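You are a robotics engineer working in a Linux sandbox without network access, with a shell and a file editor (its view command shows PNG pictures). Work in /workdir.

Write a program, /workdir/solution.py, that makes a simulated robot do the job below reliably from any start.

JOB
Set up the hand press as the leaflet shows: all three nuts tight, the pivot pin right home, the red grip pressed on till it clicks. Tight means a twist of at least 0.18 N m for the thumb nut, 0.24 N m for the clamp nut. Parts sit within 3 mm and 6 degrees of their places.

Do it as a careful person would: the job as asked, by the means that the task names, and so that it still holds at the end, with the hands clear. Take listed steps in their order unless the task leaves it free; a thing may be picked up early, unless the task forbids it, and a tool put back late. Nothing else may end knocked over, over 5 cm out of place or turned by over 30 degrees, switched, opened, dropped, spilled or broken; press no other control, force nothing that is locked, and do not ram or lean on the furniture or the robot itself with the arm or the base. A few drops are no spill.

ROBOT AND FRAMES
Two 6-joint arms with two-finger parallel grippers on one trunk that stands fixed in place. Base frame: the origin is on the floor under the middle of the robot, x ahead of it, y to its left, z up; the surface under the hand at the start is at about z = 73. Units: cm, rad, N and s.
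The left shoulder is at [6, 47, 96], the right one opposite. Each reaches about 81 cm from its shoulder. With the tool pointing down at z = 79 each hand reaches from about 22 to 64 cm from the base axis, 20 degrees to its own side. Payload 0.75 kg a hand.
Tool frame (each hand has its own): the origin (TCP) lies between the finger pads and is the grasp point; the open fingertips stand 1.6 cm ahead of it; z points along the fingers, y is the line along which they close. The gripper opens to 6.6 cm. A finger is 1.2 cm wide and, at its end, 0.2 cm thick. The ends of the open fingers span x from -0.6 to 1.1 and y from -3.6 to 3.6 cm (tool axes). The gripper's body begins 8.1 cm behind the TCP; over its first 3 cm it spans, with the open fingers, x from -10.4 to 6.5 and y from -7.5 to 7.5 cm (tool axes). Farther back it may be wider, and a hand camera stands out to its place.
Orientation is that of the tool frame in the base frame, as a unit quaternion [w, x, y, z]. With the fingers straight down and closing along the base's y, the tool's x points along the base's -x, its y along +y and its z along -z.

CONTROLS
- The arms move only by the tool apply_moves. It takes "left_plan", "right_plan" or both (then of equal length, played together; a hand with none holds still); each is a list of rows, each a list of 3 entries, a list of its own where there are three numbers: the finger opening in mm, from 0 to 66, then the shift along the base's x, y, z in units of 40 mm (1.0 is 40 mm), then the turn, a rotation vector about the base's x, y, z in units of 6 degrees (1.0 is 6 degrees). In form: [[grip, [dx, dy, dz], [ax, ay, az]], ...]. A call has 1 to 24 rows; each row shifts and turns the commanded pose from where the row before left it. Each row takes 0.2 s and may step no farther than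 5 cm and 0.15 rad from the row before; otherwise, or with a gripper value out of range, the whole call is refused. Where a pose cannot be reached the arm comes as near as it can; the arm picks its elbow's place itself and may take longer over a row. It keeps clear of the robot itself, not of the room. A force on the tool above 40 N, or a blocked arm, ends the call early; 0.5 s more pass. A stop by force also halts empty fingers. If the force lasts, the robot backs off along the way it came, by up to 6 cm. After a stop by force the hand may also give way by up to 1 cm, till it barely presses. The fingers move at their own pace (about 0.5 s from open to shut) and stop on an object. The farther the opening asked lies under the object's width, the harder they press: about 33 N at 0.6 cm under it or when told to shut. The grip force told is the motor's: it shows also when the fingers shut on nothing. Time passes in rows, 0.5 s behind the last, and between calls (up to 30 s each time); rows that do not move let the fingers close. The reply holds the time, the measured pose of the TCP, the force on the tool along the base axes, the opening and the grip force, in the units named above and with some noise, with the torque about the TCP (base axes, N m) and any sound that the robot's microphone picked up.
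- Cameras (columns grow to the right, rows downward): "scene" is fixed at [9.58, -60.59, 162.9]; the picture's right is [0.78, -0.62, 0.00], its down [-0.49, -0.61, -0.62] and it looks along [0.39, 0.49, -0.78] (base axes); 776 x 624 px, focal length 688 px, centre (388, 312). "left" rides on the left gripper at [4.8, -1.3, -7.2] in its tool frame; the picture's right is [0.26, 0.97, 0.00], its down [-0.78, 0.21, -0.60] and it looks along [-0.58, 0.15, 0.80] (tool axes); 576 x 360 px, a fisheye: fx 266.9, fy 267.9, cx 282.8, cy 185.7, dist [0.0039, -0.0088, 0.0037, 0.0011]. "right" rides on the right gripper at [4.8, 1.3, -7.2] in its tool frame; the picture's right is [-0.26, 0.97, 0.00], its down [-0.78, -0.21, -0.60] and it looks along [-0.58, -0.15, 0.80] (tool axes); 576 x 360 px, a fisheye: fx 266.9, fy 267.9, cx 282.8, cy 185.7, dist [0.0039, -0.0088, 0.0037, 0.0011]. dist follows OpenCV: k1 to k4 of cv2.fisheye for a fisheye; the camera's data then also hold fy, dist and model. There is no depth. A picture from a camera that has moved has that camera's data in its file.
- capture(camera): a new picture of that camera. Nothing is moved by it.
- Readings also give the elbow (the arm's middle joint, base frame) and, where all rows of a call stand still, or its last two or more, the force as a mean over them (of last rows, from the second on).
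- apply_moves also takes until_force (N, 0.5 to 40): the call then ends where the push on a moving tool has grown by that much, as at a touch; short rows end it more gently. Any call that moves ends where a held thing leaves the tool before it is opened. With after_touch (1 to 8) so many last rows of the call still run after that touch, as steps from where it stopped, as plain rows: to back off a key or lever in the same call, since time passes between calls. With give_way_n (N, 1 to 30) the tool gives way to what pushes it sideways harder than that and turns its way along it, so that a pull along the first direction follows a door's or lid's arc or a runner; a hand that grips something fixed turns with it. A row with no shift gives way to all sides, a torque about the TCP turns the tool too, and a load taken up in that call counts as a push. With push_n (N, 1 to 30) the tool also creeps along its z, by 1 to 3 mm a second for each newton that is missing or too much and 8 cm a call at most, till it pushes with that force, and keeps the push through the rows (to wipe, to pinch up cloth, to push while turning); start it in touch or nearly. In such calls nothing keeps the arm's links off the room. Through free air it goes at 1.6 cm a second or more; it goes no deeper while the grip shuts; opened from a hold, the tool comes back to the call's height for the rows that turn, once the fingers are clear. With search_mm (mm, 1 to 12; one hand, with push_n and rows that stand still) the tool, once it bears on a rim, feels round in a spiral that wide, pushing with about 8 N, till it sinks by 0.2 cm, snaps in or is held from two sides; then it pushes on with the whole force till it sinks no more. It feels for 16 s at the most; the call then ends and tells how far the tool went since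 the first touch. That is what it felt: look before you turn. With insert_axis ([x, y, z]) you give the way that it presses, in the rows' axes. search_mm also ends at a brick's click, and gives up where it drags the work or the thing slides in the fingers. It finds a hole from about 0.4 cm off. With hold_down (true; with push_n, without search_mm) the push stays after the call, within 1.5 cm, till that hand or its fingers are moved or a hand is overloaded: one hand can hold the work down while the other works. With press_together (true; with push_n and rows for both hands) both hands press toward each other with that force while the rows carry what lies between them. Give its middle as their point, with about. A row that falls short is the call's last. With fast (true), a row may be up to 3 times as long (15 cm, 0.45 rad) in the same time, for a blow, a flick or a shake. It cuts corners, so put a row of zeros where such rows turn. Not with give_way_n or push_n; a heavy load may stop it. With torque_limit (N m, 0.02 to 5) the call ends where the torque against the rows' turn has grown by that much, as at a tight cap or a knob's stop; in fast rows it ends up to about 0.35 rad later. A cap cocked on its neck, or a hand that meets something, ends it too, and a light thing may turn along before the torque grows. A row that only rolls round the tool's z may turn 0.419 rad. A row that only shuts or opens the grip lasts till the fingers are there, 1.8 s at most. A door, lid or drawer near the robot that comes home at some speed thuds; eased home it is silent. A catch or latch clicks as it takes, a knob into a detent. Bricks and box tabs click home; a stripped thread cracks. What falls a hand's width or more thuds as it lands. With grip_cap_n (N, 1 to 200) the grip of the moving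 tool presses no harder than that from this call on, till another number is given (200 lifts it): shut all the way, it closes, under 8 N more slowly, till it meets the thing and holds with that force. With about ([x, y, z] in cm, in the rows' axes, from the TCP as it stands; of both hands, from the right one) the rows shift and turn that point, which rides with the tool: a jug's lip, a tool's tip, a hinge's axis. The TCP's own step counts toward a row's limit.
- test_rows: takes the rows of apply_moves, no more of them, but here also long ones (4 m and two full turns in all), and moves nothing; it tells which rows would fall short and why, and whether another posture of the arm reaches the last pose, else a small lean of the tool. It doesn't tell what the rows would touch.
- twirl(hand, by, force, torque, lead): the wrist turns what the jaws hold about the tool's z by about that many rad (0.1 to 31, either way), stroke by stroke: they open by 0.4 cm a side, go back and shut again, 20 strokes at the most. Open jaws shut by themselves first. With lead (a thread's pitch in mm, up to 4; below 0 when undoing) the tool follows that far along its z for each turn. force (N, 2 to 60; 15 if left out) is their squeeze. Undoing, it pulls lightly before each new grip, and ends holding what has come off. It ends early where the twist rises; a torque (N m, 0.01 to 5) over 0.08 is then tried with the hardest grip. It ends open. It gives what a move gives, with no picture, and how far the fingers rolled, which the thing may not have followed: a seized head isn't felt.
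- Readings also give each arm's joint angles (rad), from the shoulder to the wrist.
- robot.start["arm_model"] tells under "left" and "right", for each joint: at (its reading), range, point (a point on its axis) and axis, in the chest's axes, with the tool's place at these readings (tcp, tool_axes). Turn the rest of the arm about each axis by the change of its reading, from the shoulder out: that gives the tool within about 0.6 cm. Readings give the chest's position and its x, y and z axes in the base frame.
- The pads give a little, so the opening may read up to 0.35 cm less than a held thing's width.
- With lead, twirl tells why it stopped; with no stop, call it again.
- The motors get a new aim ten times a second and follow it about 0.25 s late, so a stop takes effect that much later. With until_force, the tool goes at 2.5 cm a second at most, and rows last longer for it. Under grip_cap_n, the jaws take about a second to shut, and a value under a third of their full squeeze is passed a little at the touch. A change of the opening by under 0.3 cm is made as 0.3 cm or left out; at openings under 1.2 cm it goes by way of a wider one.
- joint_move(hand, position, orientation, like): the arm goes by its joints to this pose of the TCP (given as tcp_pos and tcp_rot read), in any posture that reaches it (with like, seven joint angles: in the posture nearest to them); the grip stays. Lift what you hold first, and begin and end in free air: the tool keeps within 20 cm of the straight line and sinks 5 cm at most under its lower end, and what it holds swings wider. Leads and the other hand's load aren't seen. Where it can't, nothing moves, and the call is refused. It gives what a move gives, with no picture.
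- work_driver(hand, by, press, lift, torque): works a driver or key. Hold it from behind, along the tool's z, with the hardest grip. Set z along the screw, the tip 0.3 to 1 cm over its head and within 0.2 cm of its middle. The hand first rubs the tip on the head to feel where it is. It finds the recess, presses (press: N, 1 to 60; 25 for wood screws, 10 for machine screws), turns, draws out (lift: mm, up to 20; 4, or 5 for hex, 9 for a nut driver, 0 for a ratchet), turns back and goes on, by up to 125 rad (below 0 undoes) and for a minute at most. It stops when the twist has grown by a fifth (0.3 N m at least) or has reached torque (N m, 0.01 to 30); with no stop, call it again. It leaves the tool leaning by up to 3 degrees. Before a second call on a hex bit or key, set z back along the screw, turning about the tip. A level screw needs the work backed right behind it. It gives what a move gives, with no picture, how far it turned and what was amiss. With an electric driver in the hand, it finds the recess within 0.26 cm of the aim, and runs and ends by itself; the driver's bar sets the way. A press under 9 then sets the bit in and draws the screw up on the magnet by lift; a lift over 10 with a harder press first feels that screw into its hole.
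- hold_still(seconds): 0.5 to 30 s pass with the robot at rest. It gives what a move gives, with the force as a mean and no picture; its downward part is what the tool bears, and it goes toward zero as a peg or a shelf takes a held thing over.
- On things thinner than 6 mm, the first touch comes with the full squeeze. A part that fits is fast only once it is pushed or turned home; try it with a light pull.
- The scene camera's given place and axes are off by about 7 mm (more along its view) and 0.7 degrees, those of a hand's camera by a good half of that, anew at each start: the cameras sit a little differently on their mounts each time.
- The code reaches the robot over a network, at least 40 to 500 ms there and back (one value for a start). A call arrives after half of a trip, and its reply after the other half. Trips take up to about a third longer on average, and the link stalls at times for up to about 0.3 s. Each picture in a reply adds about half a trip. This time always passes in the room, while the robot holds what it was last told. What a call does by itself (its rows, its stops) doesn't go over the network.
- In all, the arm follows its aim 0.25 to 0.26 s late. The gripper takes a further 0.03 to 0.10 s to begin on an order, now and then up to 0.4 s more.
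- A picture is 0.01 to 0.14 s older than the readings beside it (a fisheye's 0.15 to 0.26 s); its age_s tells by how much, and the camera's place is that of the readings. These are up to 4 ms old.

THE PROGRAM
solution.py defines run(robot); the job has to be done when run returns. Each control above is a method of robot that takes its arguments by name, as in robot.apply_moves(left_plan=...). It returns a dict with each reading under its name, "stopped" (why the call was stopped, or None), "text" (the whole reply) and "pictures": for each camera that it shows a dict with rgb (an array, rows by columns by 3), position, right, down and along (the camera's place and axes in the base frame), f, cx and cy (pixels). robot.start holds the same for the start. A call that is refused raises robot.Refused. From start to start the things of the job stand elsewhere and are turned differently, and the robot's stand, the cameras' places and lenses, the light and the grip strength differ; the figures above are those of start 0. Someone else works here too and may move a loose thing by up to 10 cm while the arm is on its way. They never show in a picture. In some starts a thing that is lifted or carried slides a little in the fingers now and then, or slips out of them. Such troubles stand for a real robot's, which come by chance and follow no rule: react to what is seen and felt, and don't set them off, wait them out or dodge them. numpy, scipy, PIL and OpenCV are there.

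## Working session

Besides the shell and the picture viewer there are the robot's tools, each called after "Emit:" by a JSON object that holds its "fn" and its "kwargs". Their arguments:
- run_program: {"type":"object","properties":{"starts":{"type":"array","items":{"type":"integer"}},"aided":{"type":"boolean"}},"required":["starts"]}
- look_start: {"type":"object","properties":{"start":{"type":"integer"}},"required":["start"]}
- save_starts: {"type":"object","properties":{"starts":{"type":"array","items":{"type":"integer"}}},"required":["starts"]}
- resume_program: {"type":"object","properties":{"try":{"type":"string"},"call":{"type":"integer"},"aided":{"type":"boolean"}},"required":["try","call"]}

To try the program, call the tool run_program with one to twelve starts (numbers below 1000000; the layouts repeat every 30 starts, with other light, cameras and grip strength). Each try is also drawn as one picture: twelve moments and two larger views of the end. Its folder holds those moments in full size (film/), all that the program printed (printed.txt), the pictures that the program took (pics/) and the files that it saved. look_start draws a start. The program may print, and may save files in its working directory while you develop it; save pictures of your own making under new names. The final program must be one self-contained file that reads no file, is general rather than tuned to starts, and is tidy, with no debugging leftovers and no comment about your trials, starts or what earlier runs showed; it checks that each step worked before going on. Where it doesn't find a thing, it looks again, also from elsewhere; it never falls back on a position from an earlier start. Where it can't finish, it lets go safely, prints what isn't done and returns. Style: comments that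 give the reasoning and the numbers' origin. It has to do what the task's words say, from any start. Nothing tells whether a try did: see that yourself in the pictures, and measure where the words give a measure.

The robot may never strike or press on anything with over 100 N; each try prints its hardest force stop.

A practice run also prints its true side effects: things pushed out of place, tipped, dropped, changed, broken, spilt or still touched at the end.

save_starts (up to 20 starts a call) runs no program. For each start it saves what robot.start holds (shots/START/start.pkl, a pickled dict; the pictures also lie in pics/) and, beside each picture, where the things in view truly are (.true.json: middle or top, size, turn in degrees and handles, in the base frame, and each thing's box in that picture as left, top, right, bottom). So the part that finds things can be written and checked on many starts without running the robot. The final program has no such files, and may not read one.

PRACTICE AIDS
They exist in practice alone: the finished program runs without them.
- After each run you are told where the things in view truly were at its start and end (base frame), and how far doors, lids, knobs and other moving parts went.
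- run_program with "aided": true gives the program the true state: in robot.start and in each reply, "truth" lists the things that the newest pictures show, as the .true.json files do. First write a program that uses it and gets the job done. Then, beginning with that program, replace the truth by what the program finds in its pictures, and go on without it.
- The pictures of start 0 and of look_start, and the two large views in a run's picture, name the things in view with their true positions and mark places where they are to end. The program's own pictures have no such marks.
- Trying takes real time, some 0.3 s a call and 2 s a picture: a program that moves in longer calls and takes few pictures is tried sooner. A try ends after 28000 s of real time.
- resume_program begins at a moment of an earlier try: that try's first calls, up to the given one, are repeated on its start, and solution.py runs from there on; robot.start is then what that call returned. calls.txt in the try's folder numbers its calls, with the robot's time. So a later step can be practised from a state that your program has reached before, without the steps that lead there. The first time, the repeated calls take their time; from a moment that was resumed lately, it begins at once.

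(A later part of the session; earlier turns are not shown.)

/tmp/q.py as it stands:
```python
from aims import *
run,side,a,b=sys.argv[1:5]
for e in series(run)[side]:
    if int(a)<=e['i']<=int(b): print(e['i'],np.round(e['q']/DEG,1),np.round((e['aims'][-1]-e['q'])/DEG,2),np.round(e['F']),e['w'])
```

```bash
cd /workdir && cat src/f_arm.py; cat src/i_part.py
```

```text
# ---------------------------------------------------------------- one arm

def loft(sections, spacing):
    """Points on the skin of a body with the cross sections [(z, x0, x1, y0, y1), ...]."""
    def spaced(a, b):
        return np.linspace(a, b, int(np.ceil(np.abs(b - a).max() / spacing)) + 1)

    sections, points = np.array(sections, float), []
    for z, x0, x1, y0, y1 in np.vstack([spaced(a, b) for a, b in zip(sections, sections[1:])]):
        points += [p for p in grid(spaced(x0, x1), spaced(y0, y1), [z])
                   if p[0] in (x0, x1) or p[1] in (y0, y1) or z in sections[[0, -1], 0]]
    return np.unique(points, axis=0)


def hull_of(points):
    return np.unique(ConvexHull(points).equations.round(3), axis=0)


OPEN = 6.6
NARROW, WIDE = 1.1, 2.4     # how much wider than a part the fingers open, where they must and where they may
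# The hand in its tool frame, from its outlines in pictures; a finger's y counts from its pad.
PAD = loft([(-1, -1.15, 1.5, 0, 0), (1.62, -0.15, 0.9, 0, 0)], 0.15)
FINGERTIP = loft([(-2, -1.65, 1.8, 0.3, 1.9), (0.45, -0.65, 1.15, 0, 0.8), (1.62, -0.15, 0.9, 0, 0.25)], 0.62)
FINGER_ROOT = loft([(-7, -2.4, 2.4, 0.6, 2.8), (-5.2, -3, 3, 0.6, 2.8), (-2, -1.65, 1.8, 0.3, 1.9)], 1.7)
PALM = [loft(sections, 1.9) for sections in (
    [(-10, -2.9, 2.3, -7.5, 7.5), (-7.1, -2.8, 2.3, -7.5, 7.5)],                                    # rail
    [(-9.3, 3.5, 5.3, -2.5, 2.5), (-8.2, 3.5, 6.5, -2.5, 2.5), (-7.1, 3.8, 5.7, -2.5, 2.5)],        # camera
    [(-13.8, -8.2, -5, -2.6, 2.6), (-11.6, -11.7, -5, -2.6, 2.6), (-9.4, -10.7, -5, -2.6, 2.6)],    # bracket
    [(-15, -3.6, 3, -3.5, 3.5), (-8.3, -4, 2.2, -3.3, 3.9)])]                                       # motor
PALM.append(loft([(-23, -3.5, 3.5, -3.5, 3.5), (-15, -3.5, 3.5, -3.5, 3.5)], 3.5))                  # wrist
CAMERA_MOUNTS = {"left": pose([4.838, -1.275, -7.23], rot([-0.5437, -0.4183, 1.2648])),
                 "right": pose([4.838, 1.275, -7.23], rot([-0.4481, -0.5825, 1.7599]))}
FOREARM_POINTS = loft([(-3, -3.5, 3.5, -3.5, 3.5), (FOREARM, -3.5, 3.5, -3.5, 3.5)], 4)


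def both_fingers(points, opening):
    return [(points + Y * opening / 2) * [1, side, 1] for side in (1, -1)]


class Arm:
    """Relates an arm's readings to where its hand truly is in the press's frame, and moves it.

    Joint angles q are always as the motors read them. The truth differs by 18 fixed errors: of
    the joints' zeros, the shoulder's place and the camera's mount. Each picture refines them.
    """
    # Within the joints' ranges the elbow stays bent and doesn't swing back, where a wall may be,
    # and the wrist stays clear of its flip at zero. Far parts need all of the shoulder's 70 degrees.
    LOWEST = np.array([-100, -15, 22, -172, 10, -172]) * DEG
    HIGHEST = np.array([100, 70, 160, 172, 115, 172]) * DEG
    # How large the fixed errors may be, and what they leave unexplained in one picture.
    SPREAD = np.diag([*np.array([1, 0.7, 0.7, 3, 3, 3, 0.3, 0.3, 2]) * DEG, 6, 6, 0.5,
                      *[0.3 * DEG] * 3, 0.4, 0.4, 0.4]) ** 2
    WOBBLE = np.diag([0.08 * DEG] * 3 + [0.04] * 3) ** 2
    strength = 1050     # N cm; the shoulder lifts 1065 and stalls at 1155
    HOLDS = 1245        # under more than 1260 it sinks

    def __init__(self, cell, side):
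        self.cell, self.robot, self.readings, self.side = cell, cell.robot, cell.readings, side
        self.sign = 1 if side == "left" else -1
        self.stand = pose([6, 47 * self.sign, 96])
        self.lens = Lens(self.robot.start["pictures"][side])
        self.mount = CAMERA_MOUNTS[side]
        self.disagreements = []
        # Until it is seen, the press may be anywhere that both arms reach, on a board on the table.
        self.guess = shifted(self.stand, [-50, 0, -73 + TABLE])
        self.errors, self.covariance, self.sightings = np.zeros(18), self.SPREAD, []
        self.parked = np.array([-8 * self.sign, -11, 102, 0, 72, 0]) * DEG
        self.forget_aim()
        self.opening, self.load, self.in_hand = OPEN, None, None
        self.claimed = []       # joint angles that it is about to pass through

    def forget_aim(self):
        """Rows only add to the motors' aim, so the arm reckons it along; `drift` counts the calls since it was known."""
        self.aim = self.planned = self.q
        self.rising, self.trim, self.drift = np.full(6, 0.5), np.zeros(6), np.inf

    def read(self, name):
        return np.array(self.readings[f"{self.side}_{name}"])

    def tcp_read(self):
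        return pose(self.read("tcp_pos"), Rotation.from_quat(np.roll(self.read("tcp_rot"), -1)).as_matrix())

    def capture(self):
        """A picture and the joint angles at which it was taken."""
        picture = self.robot.capture(camera=self.side)["pictures"][self.side]
        axes = rot(rotvec(np.transpose([picture[k] for k in ("right", "down", "along")])))
        tool = pose(picture["position"], axes) @ inv(self.mount)
        # Pictures and readings disagree on the tool's place by a steady millimetre or so.
        self.disagreements.append((self.tcp_read() - tool)[:3, 3])
        return picture["rgb"], inverse(inv(self.stand) @ shifted(tool, np.median(self.disagreements, axis=0)))

    @property
    def q(self):
        return inverse(inv(self.stand) @ self.tcp_read())   # the TCP is read more finely than the joints

    @property
    def width(self):
        return float(self.read("gripper_width"))

    @property
    def is_parked(self):
        return np.abs(self.q - self.parked).max() < 0.1

    @property
    def laden(self):
        return self.load is not None and self.load.shape is HEAD    # about 3.7 N; no other part weighs much

    @property
    def overstrained(self):
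        return self.laden and self.strain(self.q, True) > 1

    @property
    def shoulder(self):
        return nudged(self.guess, self.errors[6:12])

    def tool(self, q=None):
        return self.shoulder @ forward((self.q if q is None else q) + self.errors[:6])

    def solve(self, tool):
        return inverse(inv(self.shoulder) @ tool) - self.errors[:6]

    def reaches(self, q, spare=0.0):
        # Rolled far round, the hand's bracket meets the forearm unless the wrist is fairly straight.
        bracket = q[..., 4] + spare < np.interp(np.abs(q[..., 5]), [60 * DEG, 90 * DEG], [115 * DEG, 77 * DEG])
        return (q > self.LOWEST + spare).all(-1) & (q < self.HIGHEST - spare).all(-1) & bracket

    def strain(self, q, laden):
        """The weight on the shoulder, as a share of what its motor can lift. It can hold and lower more."""
        elbow, wrist, tool = links(q)
        levers = norm(np.stack([elbow, wrist, tool[..., :3, 3]], -2)[..., :2], axis=-1)
        return levers @ [8.2, 7.85, 4.3 + 3.7 * laden] / self.strength

    def expect_less(self):
        self.strength = max(0.97 * self.strength, 960)

    def camera(self, q, errors):
        return (nudged(self.guess, errors[..., 6:12]) @ forward(q + errors[..., :6])
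                @ nudged(self.mount, errors[..., 12:]))

    def camera_slopes(self, qs):
        """For each of the joint angles, the camera's pose and its steps per unit of each error."""
        trials = self.errors + 1e-5 * np.eye(19, 18, -1)
        cameras = self.camera(np.repeat(qs, 19, axis=0), np.tile(trials, (len(qs), 1)))
        steps = step_to(np.repeat(cameras[::19], 19, axis=0), cameras) / 1e-5
        return cameras[::19], steps.reshape(-1, 19, 6)[:, 1:].swapaxes(1, 2)

    def camera_doubt(self, q):
        J = self.camera_slopes([q])[1][0]
        return J @ self.covariance @ J.T + self.WOBBLE

    def learn(self, q, camera, information):
        """Fit the errors anew to all camera poses found so far; one that doesn't agree counts less."""
        self.sightings.append((q, camera, inv(inv(information) + self.WOBBLE)))
        qs, cameras, weights = map(np.array, zip(*self.sightings))
        for tolerance in (1e4, 100, 12, 12):
            expected, J = self.camera_slopes(qs)
            misses = step_to(expected, cameras)[..., None]
            pull = J.swapaxes(1, 2) @ weights / (1 + misses.swapaxes(1, 2) @ weights @ misses / tolerance)
            self.covariance = inv((pull @ J).sum(0) + inv(self.SPREAD))
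            self.errors += self.covariance @ ((pull @ misses).sum(0)[:, 0] - inv(self.SPREAD) @ self.errors)

    def load_points(self):
        return None if self.load is None else place(self.in_hand, self.load.shape.points)

    def fingers(self):
        return both_fingers(FINGERTIP, self.width) + both_fingers(FINGER_ROOT, self.width)

    def forearm(self, q):
        elbow, wrist, _ = links(q + self.errors[:6])
        return self.shoulder @ pose(elbow, turn_onto(Z, wrist - elbow))

    def bodies(self, q=None):
        q = self.q if q is None else q
        return [place(self.tool(q), b) for b in self.fingers() + PALM] + [place(self.forearm(q), FOREARM_POINTS)]

    def bulk(self):
        load = [place(self.tool(), self.load_points())] if self.load else []
        return np.vstack([body for q in (self.q, *self.claimed) for body in self.bodies(q)] + load)

    def leads(self, q, rising):
        """How far the motors' aim must lead the joints against friction and sag, as measured in free air."""
        reach = norm(links(q)[1][:2])
        down = np.array([-0.14, 0.15 - 0.0586 * reach, -0.8, -0.2, -0.2, -0.2])
        up = np.array([0.14, np.interp(reach, [40, 54, 58], [0, -0.4, -0.8]), 0.06, 0.16, 0.16, 0.16])
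        if self.laden:
            sag = jacobian(forward, q)[5] * [0, 0.023, 0.01, 0.075, 0.075, 0.075]   # degrees per cm of lever
            down, up = down + sag - 0.35 * np.abs(sag), up + sag + 0.35 * np.abs(sag)
        return (down + rising * (up - down)) * DEG

    def jump(self, q):
        """Go by the joints. Unlike rows, this tells the motors' aim outright and picks the posture."""
        aim = q + self.leads(q, 0.5)
        M = self.stand @ forward(aim)
        like = np.insert(q * [-self.sign, 1, 1, -self.sign, 1, -self.sign], 2, 0)
        self.readings.update(self.robot.joint_move(
            hand=self.side, position=M[:3, 3].tolist(), like=like.tolist(),
            orientation=np.roll(Rotation.from_matrix(M[:3, :3]).as_quat(), 1).tolist()))
        self.aim, self.planned, self.drift = aim, q, 0
        self.send([aim])

    def send(self, aims, **options):
        """Play joint aims as rows. Returns why the robot stopped early, or None."""
        aims = np.array(aims)
        for part in np.array_split(aims, -(-len(aims) // 24)):
            poses = forward(np.vstack([self.aim, part]))
            rows = [[10 * self.opening, (s[3:] / 4).tolist(), (s[:3] / (6 * DEG)).tolist()]
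                    for s in step_to(poses[:-1], poses[1:])]
            self.readings.update(self.robot.apply_moves(**{self.side + "_plan": rows}, **options))
            self.aim = part[-1]
            self.drift += np.inf if "out of reach" in self.readings["text"] else 1
            if self.readings["stopped"] or "push_n" in options:
                for arm in self.cell.arms:      # the robot has now moved its aims to about where the hands are
                    arm.forget_aim()
                break
        if self.load and (self.width < 0.25 or "left the tool" in str(self.readings["stopped"])):
            lost, self.load = self.load, None
            lost.pose = self.tool() @ self.in_hand
            lost.lose()
            raise Setback(f"the {lost.name} slipped out")
        return self.readings["stopped"]

    def follow(self, path, rest=False):
        """Move through joint angles. Returns why the robot stopped early, or None.

        A joint creeps on toward the middle of its friction band; `rest` ends there, so that it stays.
        """
        aims, last = [self.aim], self.planned
        for q in path:
            moving = np.abs(q - last) > 0.015 * DEG
            self.rising, last = np.where(moving, q > last, self.rising), np.where(moving, q, last)
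            aims.append(q + self.trim + self.leads(q, self.rising))
        self.planned = path[-1]
        if rest:
            self.rising = np.full(6, 0.5)
            aims += [aims[-1]] * 2 + [self.planned + self.trim + self.leads(self.planned, self.rising)] * 2
        return self.send(spaced_out(aims, 4.8, 0.145))

    def grip(self, opening, force=200):
        self.opening = opening
        self.send([self.aim] * 2, grip_cap_n=force)

    def glide(self, goal, pace=0.5, **options):
        """Move the tool in a straight line, by `pace` a row."""
        start = self.tool(self.planned)
        step = step_to(start, goal)
        count = int(max(norm(step[3:]) / pace, norm(step[:3]) / 0.08)) + 1
        return self.follow(self.solve(nudged(start, np.outer(np.arange(1, count + 1) / count, step))), **options)

    def withdraw(self, goal, way, pace=1.0):
        """Glide to the goal, and on along `way` by as much as friction has held the hand back."""
        stopped = self.glide(goal, pace)
        for _ in range(4):
            lag = (goal - self.tool())[:3, 3] @ way
            if lag > 0.4 and not stopped:
                stopped = self.glide(shifted(self.tool(self.planned), min(lag, 1.5) * way), pace)

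    def steer(self, goal, way, tolerance):
        """Trim the aim toward the line that leads to the goal along `way`. True if the hand is on it.

        Within about 1.5 mm the hand doesn't answer its aim, and then it moves in jerks, so the
        trim changes in small steps. What counts is the load's front end.
        """
        front = self.in_hand if self.load else np.eye(4)
        turn, shift = step_to(self.tool() @ front, goal @ front).reshape(2, 3)
        aside, askew = shift - (shift @ way) * way, norm(turn) > 0.45 * DEG + tolerance / 12
        shift = unit(aside) * np.clip(0.7 * norm(aside), 0.04, 0.3) * (norm(aside) > 0.6 * tolerance)
        step = np.r_[0.5 * turn * askew, shift * [1, 1, 1.4]]   # the band is much the widest in height
        self.trim += self.solve(nudged(self.tool(self.planned) @ front, step) @ inv(front)) - self.planned
        return norm(aside) < tolerance and not askew

    def feed(self, goal, way, mouth, tolerance, force=4.0):
        """Go on along `way`, step by step. Returns how far short of the goal the hand got stuck.

        From `mouth` short of the goal the hand may touch, and by then it has to be on the line.
        Friction alone stalls it too, so it counts as stuck only once it also presses `force` harder
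        than when it last moved freely. Sinking freely, it reads 3.5 N, less the load.
        """
        def short(q):
            return (goal - self.tool(q))[:3, 3] @ way

        def resistance():
            return max(-self.read("wrist_force") @ way, (3.7 * self.laden - 3.5) * way[2])

        left, aimed = short(self.q), short(self.planned)
        on_line = shifted(goal, -aimed * way)
        if norm(step_to(self.tool(self.planned), on_line) * [12, 12, 12, 1, 1, 1]) > 0.4:
            self.glide(on_line)
        self.planned = self.solve(on_line)      # a move any smaller would only reverse the joints' friction
        free_aim, free_resistance, pauses = aimed, resistance(), 0
        while left > 0.06 and pauses < 24 and left - aimed < 3:
            urged, enough = free_aim - aimed, force + 10 * (left > mouth + 0.15)
            if urged > 0.3 and resistance() > free_resistance + enough or urged > 0.45 * enough:
                break
            step = min(np.clip(0.5 * abs(left - mouth), 0.2, 0.8), max(left, 0.12))
            if mouth - 0.15 < left and not self.steer(goal, way, tolerance * (1 + pauses / 20)) and left < mouth + 0.45:
                step, pauses = 0, pauses + 1
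            if self.glide(shifted(goal, (step - aimed) * way), pace=0.41):
                pauses += 12    # with the arm far out, friction alone may read as the robot's limit of 40 N
            before, left, aimed = left, short(self.q), short(self.planned)
            if before - left > max(0.08, 0.5 * step):
                free_aim, free_resistance = aimed, resistance()
        return left

    def push(self, way, force, rows=3, **options):
        """Let the robot press along `way`, which has another direction in its own readings."""
        axis = unit(step_to(forward(self.q), forward(self.solve(shifted(self.tool(), 0.5 * way))))[3:])
        return self.send([self.aim] * rows, push_n=force, insert_axis=axis.tolist(), **options)


def steadied(a, b):
    """Joint angles from a to b such that the tool turns evenly about one axis, and so doesn't dip."""
    wrists, (first, last) = links(np.linspace(a, b, 7))[1], forward([a, b])[:, :3, :3]
    turns = rot(np.linspace(0, rotvec(last @ first.T), 7)) @ first
    return inverse(pose(wrists, turns) @ pose(WRIST_TO_TCP * Z))


def spaced_out(corners, shift, turn):
    """Joint angles after the first of `corners` and through the rest, in bounded steps of the tool."""
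    path = []
    for a, b in zip(corners, corners[1:]):
        poses = forward(np.linspace(a, b, 9))
        steps = step_to(poses[:-1], poses[1:])
        count = int(8 * max(norm(steps[:, 3:], axis=1).max() / shift, norm(steps[:, :3], axis=1).max() / turn,
                            np.abs(b - a).max() / 8 / 0.2)) + 1
        path += list(np.linspace(a, b, count + 1)[1:])
# ---------------------------------------------------------------- the job's parts

class Part(Thing):
    """A loose part: where it belongs, which turns leave it the same, and how it can lie and be held.

    It goes into its place along `way`, meets the press `entry` before it is home, with `play` to
    each side, and may slide the last `slide` by itself. A pinch is (point, closing direction, width); the hand may be
    tilted about that direction. `tips` are the turns, in degrees, by which it can fall over or lean.
    """
    PAD_MIDDLE = 0.35               # the tool's x at the middle of a pad
    BITES = (0.2, 0.7, 1.1)         # the tool's z at the pinch; the fingers end at 1.62

    def __init__(self, name, shape, host, seat, entry, play, pinches, turns=36, flips=False, tips=(), slide=0.0,
                 pitch=0.0, tight=0.0):
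        super().__init__(name, shape, None, host, seat)
        self.entry, self.play, self.slide, self.round = entry, play, slide, turns > 4
        self.pitch, self.tight, self.last_seen = pitch, tight, np.zeros(3)
        self.fast = False       # once screwed or snapped on, it is never pulled at
        self.plainness = 0.02 if shape is SPRING else 1     # how well its pose shows; coils are alike, and feign a tilt
        self.symmetries = pose(R=about(Z, np.arange(turns) * 2 * np.pi / turns))
        if flips:
            over = turned(np.eye(4), about(X, np.pi), shape.centre)
            self.symmetries = np.concatenate([self.symmetries, self.symmetries @ over])
        self.rests = [pose([*-(R @ shape.centre)[:2], -(shape.vertices @ R[2]).min()], R)
                      for R in rot(np.array([0 * Z, *tips]) * DEG)]
        grasps = []
        for (point, closing, width), bite in itertools.product(pinches, self.BITES):
            approach = -X if closing[2] else -Z
            downward = np.transpose([np.cross(closing, approach), closing, approach])
            tilted = about(closing, np.arange(-180, 180, 6) * DEG) @ downward
            tools = pose(point, tilted) @ pose([-self.PAD_MIDDLE, 0, -bite])
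            hand = np.vstack(both_fingers(np.vstack([FINGERTIP, FINGER_ROOT]), width + 0.9) + PALM[:3])
            off_middle = norm((point - shape.centre)[:2]) * (0.3 if shape is FENCE else 0.1)    # it must stay level
            grasps += [(tool, width, 2 * self.firmness(tool, width) - off_middle)
                       for tool in tools[shape.distance(place(tools, hand)).min(1) > 0.25]]
        self.grasps, self.widths, self.merits = map(np.array, zip(*grasps))

    def firmness(self, tool, width):
        """From 0 to 1: the wider the patch that a pad touches, the less the part can swivel."""
        patch = PAD[self.shape.distance(place(tool, PAD + Y * (width / 2 - 0.08))) < 0]
        return np.tanh(norm(patch - patch.mean(0), axis=1).mean() / 0.5) if len(patch) else 0.0

    def yaws(self, rest, degrees):
        return np.arange(0, 1 if self.round and abs(rest[2, 2]) > 0.99 else 360, degrees) * DEG

    def turn_between(self, M, poses):
        traces = np.einsum("sij,...ij->...s", (M @ self.symmetries)[:, :3, :3], poses[..., :3, :3])
        return np.arccos(np.clip((traces.max(-1) - 1) / 2, -1, 1))

    def laid_flat(self, M, level):
        """The pose next to M in which it rests on a floor at that level."""
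        turns = (M @ self.symmetries)[:, :3, :3]
        i, k = np.unravel_index((turns[:, 2] @ np.array(self.rests)[:, 2, :3].T).argmax(), (len(turns), len(self.rests)))
        R = turn_onto(turns[i] @ self.rests[k][2, :3], Z) @ turns[i]
        return pose([*(place(M, self.shape.centre) - R @ self.shape.centre)[:2], level + self.rests[k][2, 3]], R)

    def seen_from_above(self, rest):
        """Points on its upper side, and points just as high in the air beside it."""
        feet = grid(*[np.arange(-9, 9, 0.3)] * 2, [0])
        spans = [passage(solid.moved(rest).hull, feet, Z) for solid in self.shape.solids]
        heights = np.max([np.where(bottom < top, top, 0) for bottom, top in spans], axis=0)
        inside = heights > 0
        gap, nearest = cKDTree(feet[inside]).query(feet)
        feet[:, 2] = heights[inside][nearest] - 0.1
        if self.shape.colour != "steel":    # whose sides only mirror the board
            feet[inside, 2] *= random.uniform(0.6, 1, inside.sum())
        return [random.permutation(feet[chosen])[:50] for chosen in (inside, (gap > 0.4) & (gap < 1.2))]

    @property
    def way(self):
        return -self.goal[:3, 2]

    def misfit(self, M):
        """How far the pose is short of home, how far beside the way there, and how much it is turned."""
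        shift = place(M - self.goal, self.shape.centre)
        tilt = angle((M @ self.symmetries)[:, :3, 2], -self.way).min()
        return -shift @ self.way, norm(np.cross(shift, self.way)), tilt if self.round else self.turn_between(M, self.goal)

    def lose(self):
        self.last_seen, self.pose, self.fitted = self.centre, None, False

    def short_of(self, gap):
        return shifted(self.goal, np.multiply.outer(gap, -self.way))

    @property
    def standoff(self):
        """How far from home it is quite free of the press; the spindle stands over the column."""
        return self.entry + 1.0 + (SPINDLE_TOP - COLUMN_TOP) * (self.shape in (SPACER, HEAD))


def column_of(base):
    """The column and studs are fixed to the base, and the column is a handle by which to move it."""
    pinches = [((COLUMN_X, 0, 5.5), closing, 2.0) for closing in (X, Y, -X, -Y)]
    posts = Part("column", POSTS, base, np.eye(4), 0, 0, pinches, turns=1)
    posts.pose, posts.fitted = base.pose, True
    return posts


def list_parts(base):
    """The parts in the leaflet's order. Each height is the sum of what lies beneath."""
    def on_column(z):
        return base, pose([COLUMN_X, 0, z])

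    def across(width, *heights):
        return [((0, 0, z), Y, width) for z in heights]

    def either_way(*pinches):
        return [(point, sign * closing, width) for point, closing, width in pinches for sign in (1, -1)]

    head = Part("head", HEAD, *on_column(7.5), 8.1, 0.07,
                either_way(((-4.9, 0, 5.6), Y, 3.6), ((-5.6, 1, 5), X, 3.2), ((-5.6, -1, 5), X, 3.2),
                           ((0, 1, 7.6), X, 3.6), ((0, -1, 7.6), X, 3.6)), turns=1, tips=[90 * X, -90 * X])
    lever = Part("lever", LEVER, head, pose([-9.02, 0, 6.2]), 2.4, 0.08,
                 either_way(((-0.5, 0, 1.15), Y, 1.36), ((-3.39, 0, 5.5), X, 0.96)), turns=1, tips=[90 * X, -90 * X])
    return [
        Part("fence", FENCE, base, pose([STUD_X, 0, PLATE_TOP], about(Z, np.pi / 2)), 2.0, 0.06,
             [((x, 0, z), Y, 2.2) for x in (0, -2.5, 2.5, -4, 4) for z in (0.8, 1.0)], turns=2, flips=True, tips=[90 * X]),
        Part("die", DIE, base, pose([DIE_X, 0, 0.9]), 1.1, 0.06, across(2.58, 1.9, 2.1), tips=[90 * Y, 180 * Y]),
        Part("spacer", SPACER, *on_column(PLATE_TOP), 13.6, 0.08,
             across(3.2, 2.75, 4.3, 4.9) + [((0, 0, 4.5), unit(X + Y), 4.28)]
             + either_way(((0.9, 0, 4.3), Y, 3.2), ((0.9, 0, 2.75), Z, 5.5)),
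             turns=4, flips=True, tips=[90 * Y], slide=1.0),
        *[Part(f"{side} thumb nut", THUMB_NUT, base, pose([STUD_X, y, 3.2]), 0.8, 0.06, across(2.45, 0.7, 0.8, 0.9, 1.0),
               flips=True, tips=[90 * Y], pitch=0.1, tight=0.18)
          for side, y in (("left", STUD_Y), ("right", -STUD_Y))],
        head,
        Part("washer", WASHER, *on_column(15.9), 1.3, 0.05, across(3.0, 0.2, 0.6, 0.7), flips=True, slide=0.8),
        Part("clamp nut", CLAMP_NUT, *on_column(16.3), 0.9, 0.06, across(3.4, 1.0, 1.25), tips=[90 * Y],
             pitch=0.125, tight=0.24),
        Part("spring", SPRING, head, pose([-10.5, 0, 2.8]), 0.5, 0.1,
             across(2.12, 1.3, 1.55) + [((x, 0, 1.1), Z, 2.2) for x in (0, 0.85)], flips=True, tips=[90 * Y]),
        Part("ram", RAM, head, pose([-10.5, 0, -3]), 8.0, 0.15, across(2.38, 8.4, 8.7) + across(1.38, 5.5),
             tips=[86 * Y, 70 * Y]),
        lever,
        Part("pivot pin", PIN, head, pose([-5.8, 2.4, 7.2], about(X, np.pi / 2)), 4.2, 0.2, across(1.58, 4.9, 5.2),
             tips=[84 * Y, 90 * Y]),
        Part("red grip", GRIP, lever, pose([-3.39, 0, 3.45]), 4.05, 0.1, across(2.33, 3.2, 4.6), tips=[90 * Y])]
```

```bash
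cd /workdir && cat st lg; cat dev/x_log.py | head -120; ./st 044 'fit head' 174 | cut -c1-200 | head -120
```

```text
#!/bin/bash
# ./st run 'step regex' [starts]: the log of one step over starts
r=$1;p=$2;shift;shift
for d in $( [ -n "$1" ] && for s in "$@"; do echo runs/${r}_start$s; done || ls -d runs/${r}_* ); do awk -v p="$p" -v d=${d##*start} '/^=====/{on=($0~p); if(on)print "## " d " " $0; next} on' $d/log.txt; done | grep -v 'CHECKPOINT\|hardest at [0-9]* N$\|Not done' | sed -E 's/; the commanded pose.*//;s/the (left|right) tool went since the first touch:/went/;s/ \| stopped in row [0-9]+ \([a-z ]*\)//;s/ and bears again, or is held from two sides//;s/stops so far[^|]*//;s/=====//;s/measured [0-9. ]*part/meas/;s/examine [0-9. ]*part/exam/;s/([ [-])0\./\1./g;s/-\.0([] ])/0\1/g;s/ cpu [0-9]*$//;s/Setback: //' | cut -c1-170
#!/bin/bash
sed 's/  */ /g; s/\[ /[/g; s/ \]/]/g; s/np.float64//g; s/\(\.[0-9][0-9]\)[0-9]*/\1/g; s/stopped in row \([0-9]*\) ([a-z]* hand)/@\1/; s/; the commanded pose is now the measured one//; s/array//g; s/ *|* *stops so far: [0-9]*, the hardest at [0-9]* N//; s/it sank and bears again, or is held from two sides/SANK/; s/the [a-z]* tool went since the first touch/went/' "$@" | grep -v 'TEXT [0-9]*$'
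import pickle,time,sys,traceback
cv2.setNumThreads(1)
np.set_printoptions(precision=2,suppress=True,linewidth=200)
LOG=open('log.txt','w')
def log(*a): __import__("builtins").print(*a,file=LOG,flush=True)
T0=time.time();WALL=100
K6=np.r_[[1/DEG]*3,[10]*3]
class Spy:
    def __init__(s,r): s.r=r;s.start=r.start;s.Refused=r.Refused;s.n=0;s.truth={};s.f=open('calls.pkl','wb');s.keep('start',{},r.start)
    def keep(s,name,kw,out):
        s.last_truth=out.get('truth') or getattr(s,'last_truth',[])
        for t in out.get('truth') or []: s.truth[t['name'],t['name']=='thumb nut' and t['centre'][1]>-2.5]=t
        o=dict(out);o.pop('text',None)
        if o.get('pictures'): o['pictures']={k:dict(p,rgb=cv2.imencode('.png',p['rgb'])[1]) for k,p in o['pictures'].items()}
        pickle.dump((name,kw,o),s.f);s.f.flush()
    def __getattr__(s,name):
        def call(**kw):
            out=getattr(s.r,name)(**kw);s.n+=1;s.keep(name,kw,out)
            if time.time()-T0>60*WALL: raise RuntimeError('wall limit')
            extra=[l for l in out['text'].split('\n') if l and not l.startswith(('left_','right_','time_s','chest','left joints','right joints','head pan'))]
            if extra and name!='capture': log('   TEXT',s.n,' | '.join(extra)[:300])
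            return out
        return call
SHAPES={k:v for k,v in globals().items() if isinstance(v,Shape)}
class _Out(pickle.Pickler):
    def persistent_id(s,o):
        if isinstance(o,Spy): return 'robot'
        if isinstance(o,type) and globals().get(o.__name__) is o and o.__module__==Spy.__module__: return o.__name__
        if isinstance(o,Shape): return [k for k,v in SHAPES.items() if v is o][0]
def checkpoint(c):
    c.reliefs={};n=c.robot.n;log('CHECKPOINT',n)
    with open('ck%d.pkl'%n,'wb') as f: _Out(f).dump(c)
def restore(robot,run,n):
    r=Spy(robot);r.n=n
    class In(pickle.Unpickler):
        def persistent_load(s,k): return r if k=='robot' else globals()[k]
    c=In(open(f'/workdir/runs/{run}/ck{n}.pkl','rb')).load()
    return c,{p.name:p for p in c.parts}
## 174  fit head t 2091
1080 plan   left park[-17.8 28.2 .0] 3.6 tilts [.0 .0]
1107 feed 8 [-.2 -.4 .3 .2 1.4 3.0] J3 125 F [3.1 -1.4 10.3]
1115 plan   left final 3.6 tilts [60.0 60.0]
1144 meas .69 [.1 -.1 .1 -.1 .3 .1]
1154 feed 10 [.6 -.2 .2 -.6 -.2 0] J3 71 F [-8.1 15.9 -4.0]
1156 meas .69 [.1 0 .1 0 -.2 -.3]
1163 feed 6 [-.1 -.5 .8 1.4 -1.3 44.0] J3 72 F [-9.0 9.1 5.4]
   TEXT 1164 went [-.01, -.01, -1.14]: it sank
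   TEXT 1165 went [.15, .17, -.09]
   TEXT 1167 
1175 exam .75 [.2 3.1 3.0] T[.0 0 0] t0 base [-2.9 -5.9 -6.0]
!!! 1175 the head isn't seen in its place. fit>is_home>examine>examine
1176 plan   left park[6.6 20.7 .0] 3.6 tilts [59.9 60.0]
   TEXT 1196 
!!! 1198 no free way for the arm. fit>fetch>carry_out>set_down>hover>travel
   TEXT 1199 
   TEXT 1202 
!!! 1204 no free way for the arm. recover>put_aside>set_down>hover>travel
1220 feed 13 [-.1 -.5 -.3 .5 -1.3 14.6] J3 78 F [-7.5 7.9 15.7]
1226 plan   left park[-18.0 9.3 .0] 3.6 tilts [.0 .0]
1252 feed 9 [-.4 -.4 .1 .5 .8 2.2] J3 85 F [4.4 -5.2 13.0]
1259 plan   right final 3.6 tilts [60.0 60.0]
1289 meas .74 [-.1 .1 .0 -.2 .1 0]
1302 feed 13 [-.5 .0 -.1 -.3 -.1 .5] J3 59 F [-7.0 -11.7 -3.3]
1304 meas .72 [0 .1 0 .2 .0 -.2]
1319 feed 13 [-.2 -.5 -.5 1.8 .7 2.4] J3 61 F [-7.5 -4.8 5.2]
1326 exam .71 [-.3 1.2 .9] T[0 .0 .0] t1 base [-11.5 16.5 -66.2]
```

```bash
cd /workdir && cat dev/tru.py dev/q.py; cat dev/x_dbg.py; ./py tru.py 044_start174 base 2>&1 | tail -30
```

```text
from replay import *
run,name=sys.argv[1:3];last=None
with open(f'/workdir/runs/{run}/calls.pkl','rb') as f:
  o0=None
  for i in itertools.count():
    try: n,kw,o=pickle.load(f)
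    except Exception: break
    for t in o.get('truth') or []:
        if t['name']=='press work board' and o0 is None: o0=np.array([t['centre'][0]+5,t['centre'][1],73.9])
    for t in o.get('truth') or []:
        if name in t['name'] and o0 is not None:
            v=np.round(np.r_[t['centre']-o0,t['tilt'],t['yaw']],1)
            if last is None or np.abs(v-last)[:3].max()>.25: print(i,n,v);last=v
from aims import *
run,side,a,b=sys.argv[1:5];f=lambda v,k:' '.join('%.*f'%(k,x) for x in v)
for e in series(run)[side]:
    if int(a)<=e['i']<=int(b):
        l=links(e['q']);r=unit(l[2][:3,3]*[1,1,0]);st=norm(np.stack([l[0],l[1],l[2][:3,3]])[:,:2],axis=-1)@[8.2,7.85,8]
        print(e['i'],len(e['aims'])-1,'q',f(e['q']/DEG,1 ),'| lead',f((e['aims'][-1]-e['q'])[:3]/DEG,1),'| F',f([r@e['F'],np.cross(Z,r)@e['F'],e['F'][2]],0),'z %.1f m %.0f'%(l[2][2,3]+22.1,st),e['w'],'!'*e['odd'])
def wrap(cls,name,after):
    f=getattr(cls,name)
    def g(self,*a,**k):
        n=self.robot.n;pre={x.side:x.in_hand for x in getattr(self,'arms',[])};pre['t']=time.process_time();r=f(self,*a,**k);pre['t']=time.process_time()-pre['t'];after(self,r,n,pre,*a,**k);return r
    setattr(cls,name,g)
def f1(x): return '['+' '.join('%.1f'%y for y in x)+']'
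def true(c,p,M=None):
    b=c.robot.truth.get(('press work board',False))
    if not b: return ''
    o=np.array([b['centre'][0]+5,b['centre'][1],73.9]);m=place(p.pose if M is None else M,p.shape.centre)
    T=[t for t in c.robot.last_truth+list(c.robot.truth.values()) if KEY.get(t['name']) and p.name.endswith(KEY[t['name']])]
    if not T: return 'T?'
    t=min(T,key=lambda t:norm(t['centre']-o-m));return 'T%s t%d'%(f1(t['centre']-o-m),t['tilt'])
def _m(c,r,n,pre,a):
    views,e=r;p=a.load;snap(c,p.name,views,place(p.pose,p.shape.centre))
    log(c.robot.n,'measured %.2f %.2f part %.2f'%(views[0].support,views[1].support,e.support),f1(step_to(pre[a.side],a.in_hand)*K6))
wrap(Hands,'measure_load',_m)
def _s(a,r,n,pre,goal,way,mouth,tol,force=0):
    f=a.in_hand if a.load else np.eye(4)
    if a.load or a.robot.n-n>20 or r>.15: log(a.robot.n,'feed',a.robot.n-n,f1(step_to(goal@f,a.tool()@f)*K6),'J3 %.0f'%(a.q[2]/DEG),'F',f1(a.read('wrist_force')))
wrap(Arm,'feed',_s)
wrap(Hands,'plan',lambda c,r,n,pre,p,**k:log(n,'plan',p.name*bool(k),'(%.0f,%.1f)'%(r.skew/DEG,r.gape)*(r.gape!=NARROW),r.arm.side,'final' if r.final else 'park'+f1(r.end[:3,3]),r.width,'tilts',f1([angle((M@r.grasp)[:3,2],-Z)/DEG for M in(r.start,r.end)]),'cpu %.0f'%pre['t']))
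def _cu(c,r,n,pre,*a): c.robot.views=r
wrap(Finder,'close_ups',_cu)
wrap(Finder,'survey',lambda c,r,n,pre,a:log(c.robot.n,'survey',len(r),'cpu %.0f'%pre['t']))
_ex=Fitter.examine
def examine(c,p):
    try: return _ex(c,p)
    finally:
        M=p.goal if p.pose is None else p.pose;V=getattr(c.robot,'views',[])
        if V:
            snap(c,'ex_'+p.name,V,place(M,p.shape.centre));e=c.fit_part(p,M,V,1e-8*np.eye(6),(2,))[1]
            log(c.robot.n,'examine %.2f %.2f part %.2f'%(V[0].support,V[1].support,e.support),f1(np.array(p.misfit(M))*[10,10,1/DEG]),true(c,p,M),'base',f1((step_to(np.eye(4),c.base.pose)*K6)[2:5]))
Fitter.examine=examine
_rec=Finder.recognise
def recognise(c,views):
    M=c.missing;t=time.process_time();n=c.robot.n;_rec(c,views)
    log(c.robot.n,'recognise',c.robot.n-n,'cpu %.0f'%(time.process_time()-t),'|'.join(p.name+' '+('MISSING' if p.pose is None else f1(place(p.pose,p.shape.centre))+' t%.0f '%(angle(p.pose[:3,2],Z)/DEG)+true(c,p)) for p in M if len(M)<5 or p.pose is None or __import__('re').search(r'\?|\.[3-9]|[1-9]\.',true(c,p)) or 3<angle(p.pose[:3,2],Z)/DEG%90<83))
Finder.recognise=recognise
_pers=Job.persevere
def persevere(c,step,*parts):
    checkpoint(c);log('=====',step.__name__,*[p.name for p in parts],'t %.0f cpu %.0f'%(c.readings['time_s'],time.process_time()));_pers(c,step,*parts);c.stage=getattr(c,'stage',0)+1
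Job.persevere=persevere
_print=print
def print(*a):
    _print(*a);tb=sys.exc_info()[2];log('!!!',SPY[0].n,*a,'>'.join(f.name for f in traceback.extract_tb(tb) if f.name not in('g','persevere')) if tb else '')
SPY=[]
def run(robot):
    if robot.start['time_s']>0: r,n=open('/workdir/dev/resume.txt').read().split();c=restore(robot,r,int(n))[0];c.readings.update(robot.start)
    else: c=Job(Spy(robot))
    SPY.append(c.robot)
    exec(open('/workdir/dev/mode.py').read(),globals())
    try: c.work(choose(c,list(c.steps()))[getattr(c,'stage',0):])
    except Exception: log('CRASH',traceback.format_exc()[-900:])
    import resource;log('END t %.0f cpu %.0f MB %.0f'%(c.readings['time_s'],time.process_time(),resource.getrusage(0).ru_maxrss/1e3))
0 start [  0.    0.    8.6   0.  -90. ]
857 apply_moves [ -0.6  -0.5   8.6   0.  -93. ]
1195 apply_moves [  0.5  -1.4   8.6   0.  -96. ]
1196 apply_moves [  0.7  -2.    8.6   0.  -95. ]
1202 apply_moves [   1.7   -6.6    8.6    0.  -102. ]
```

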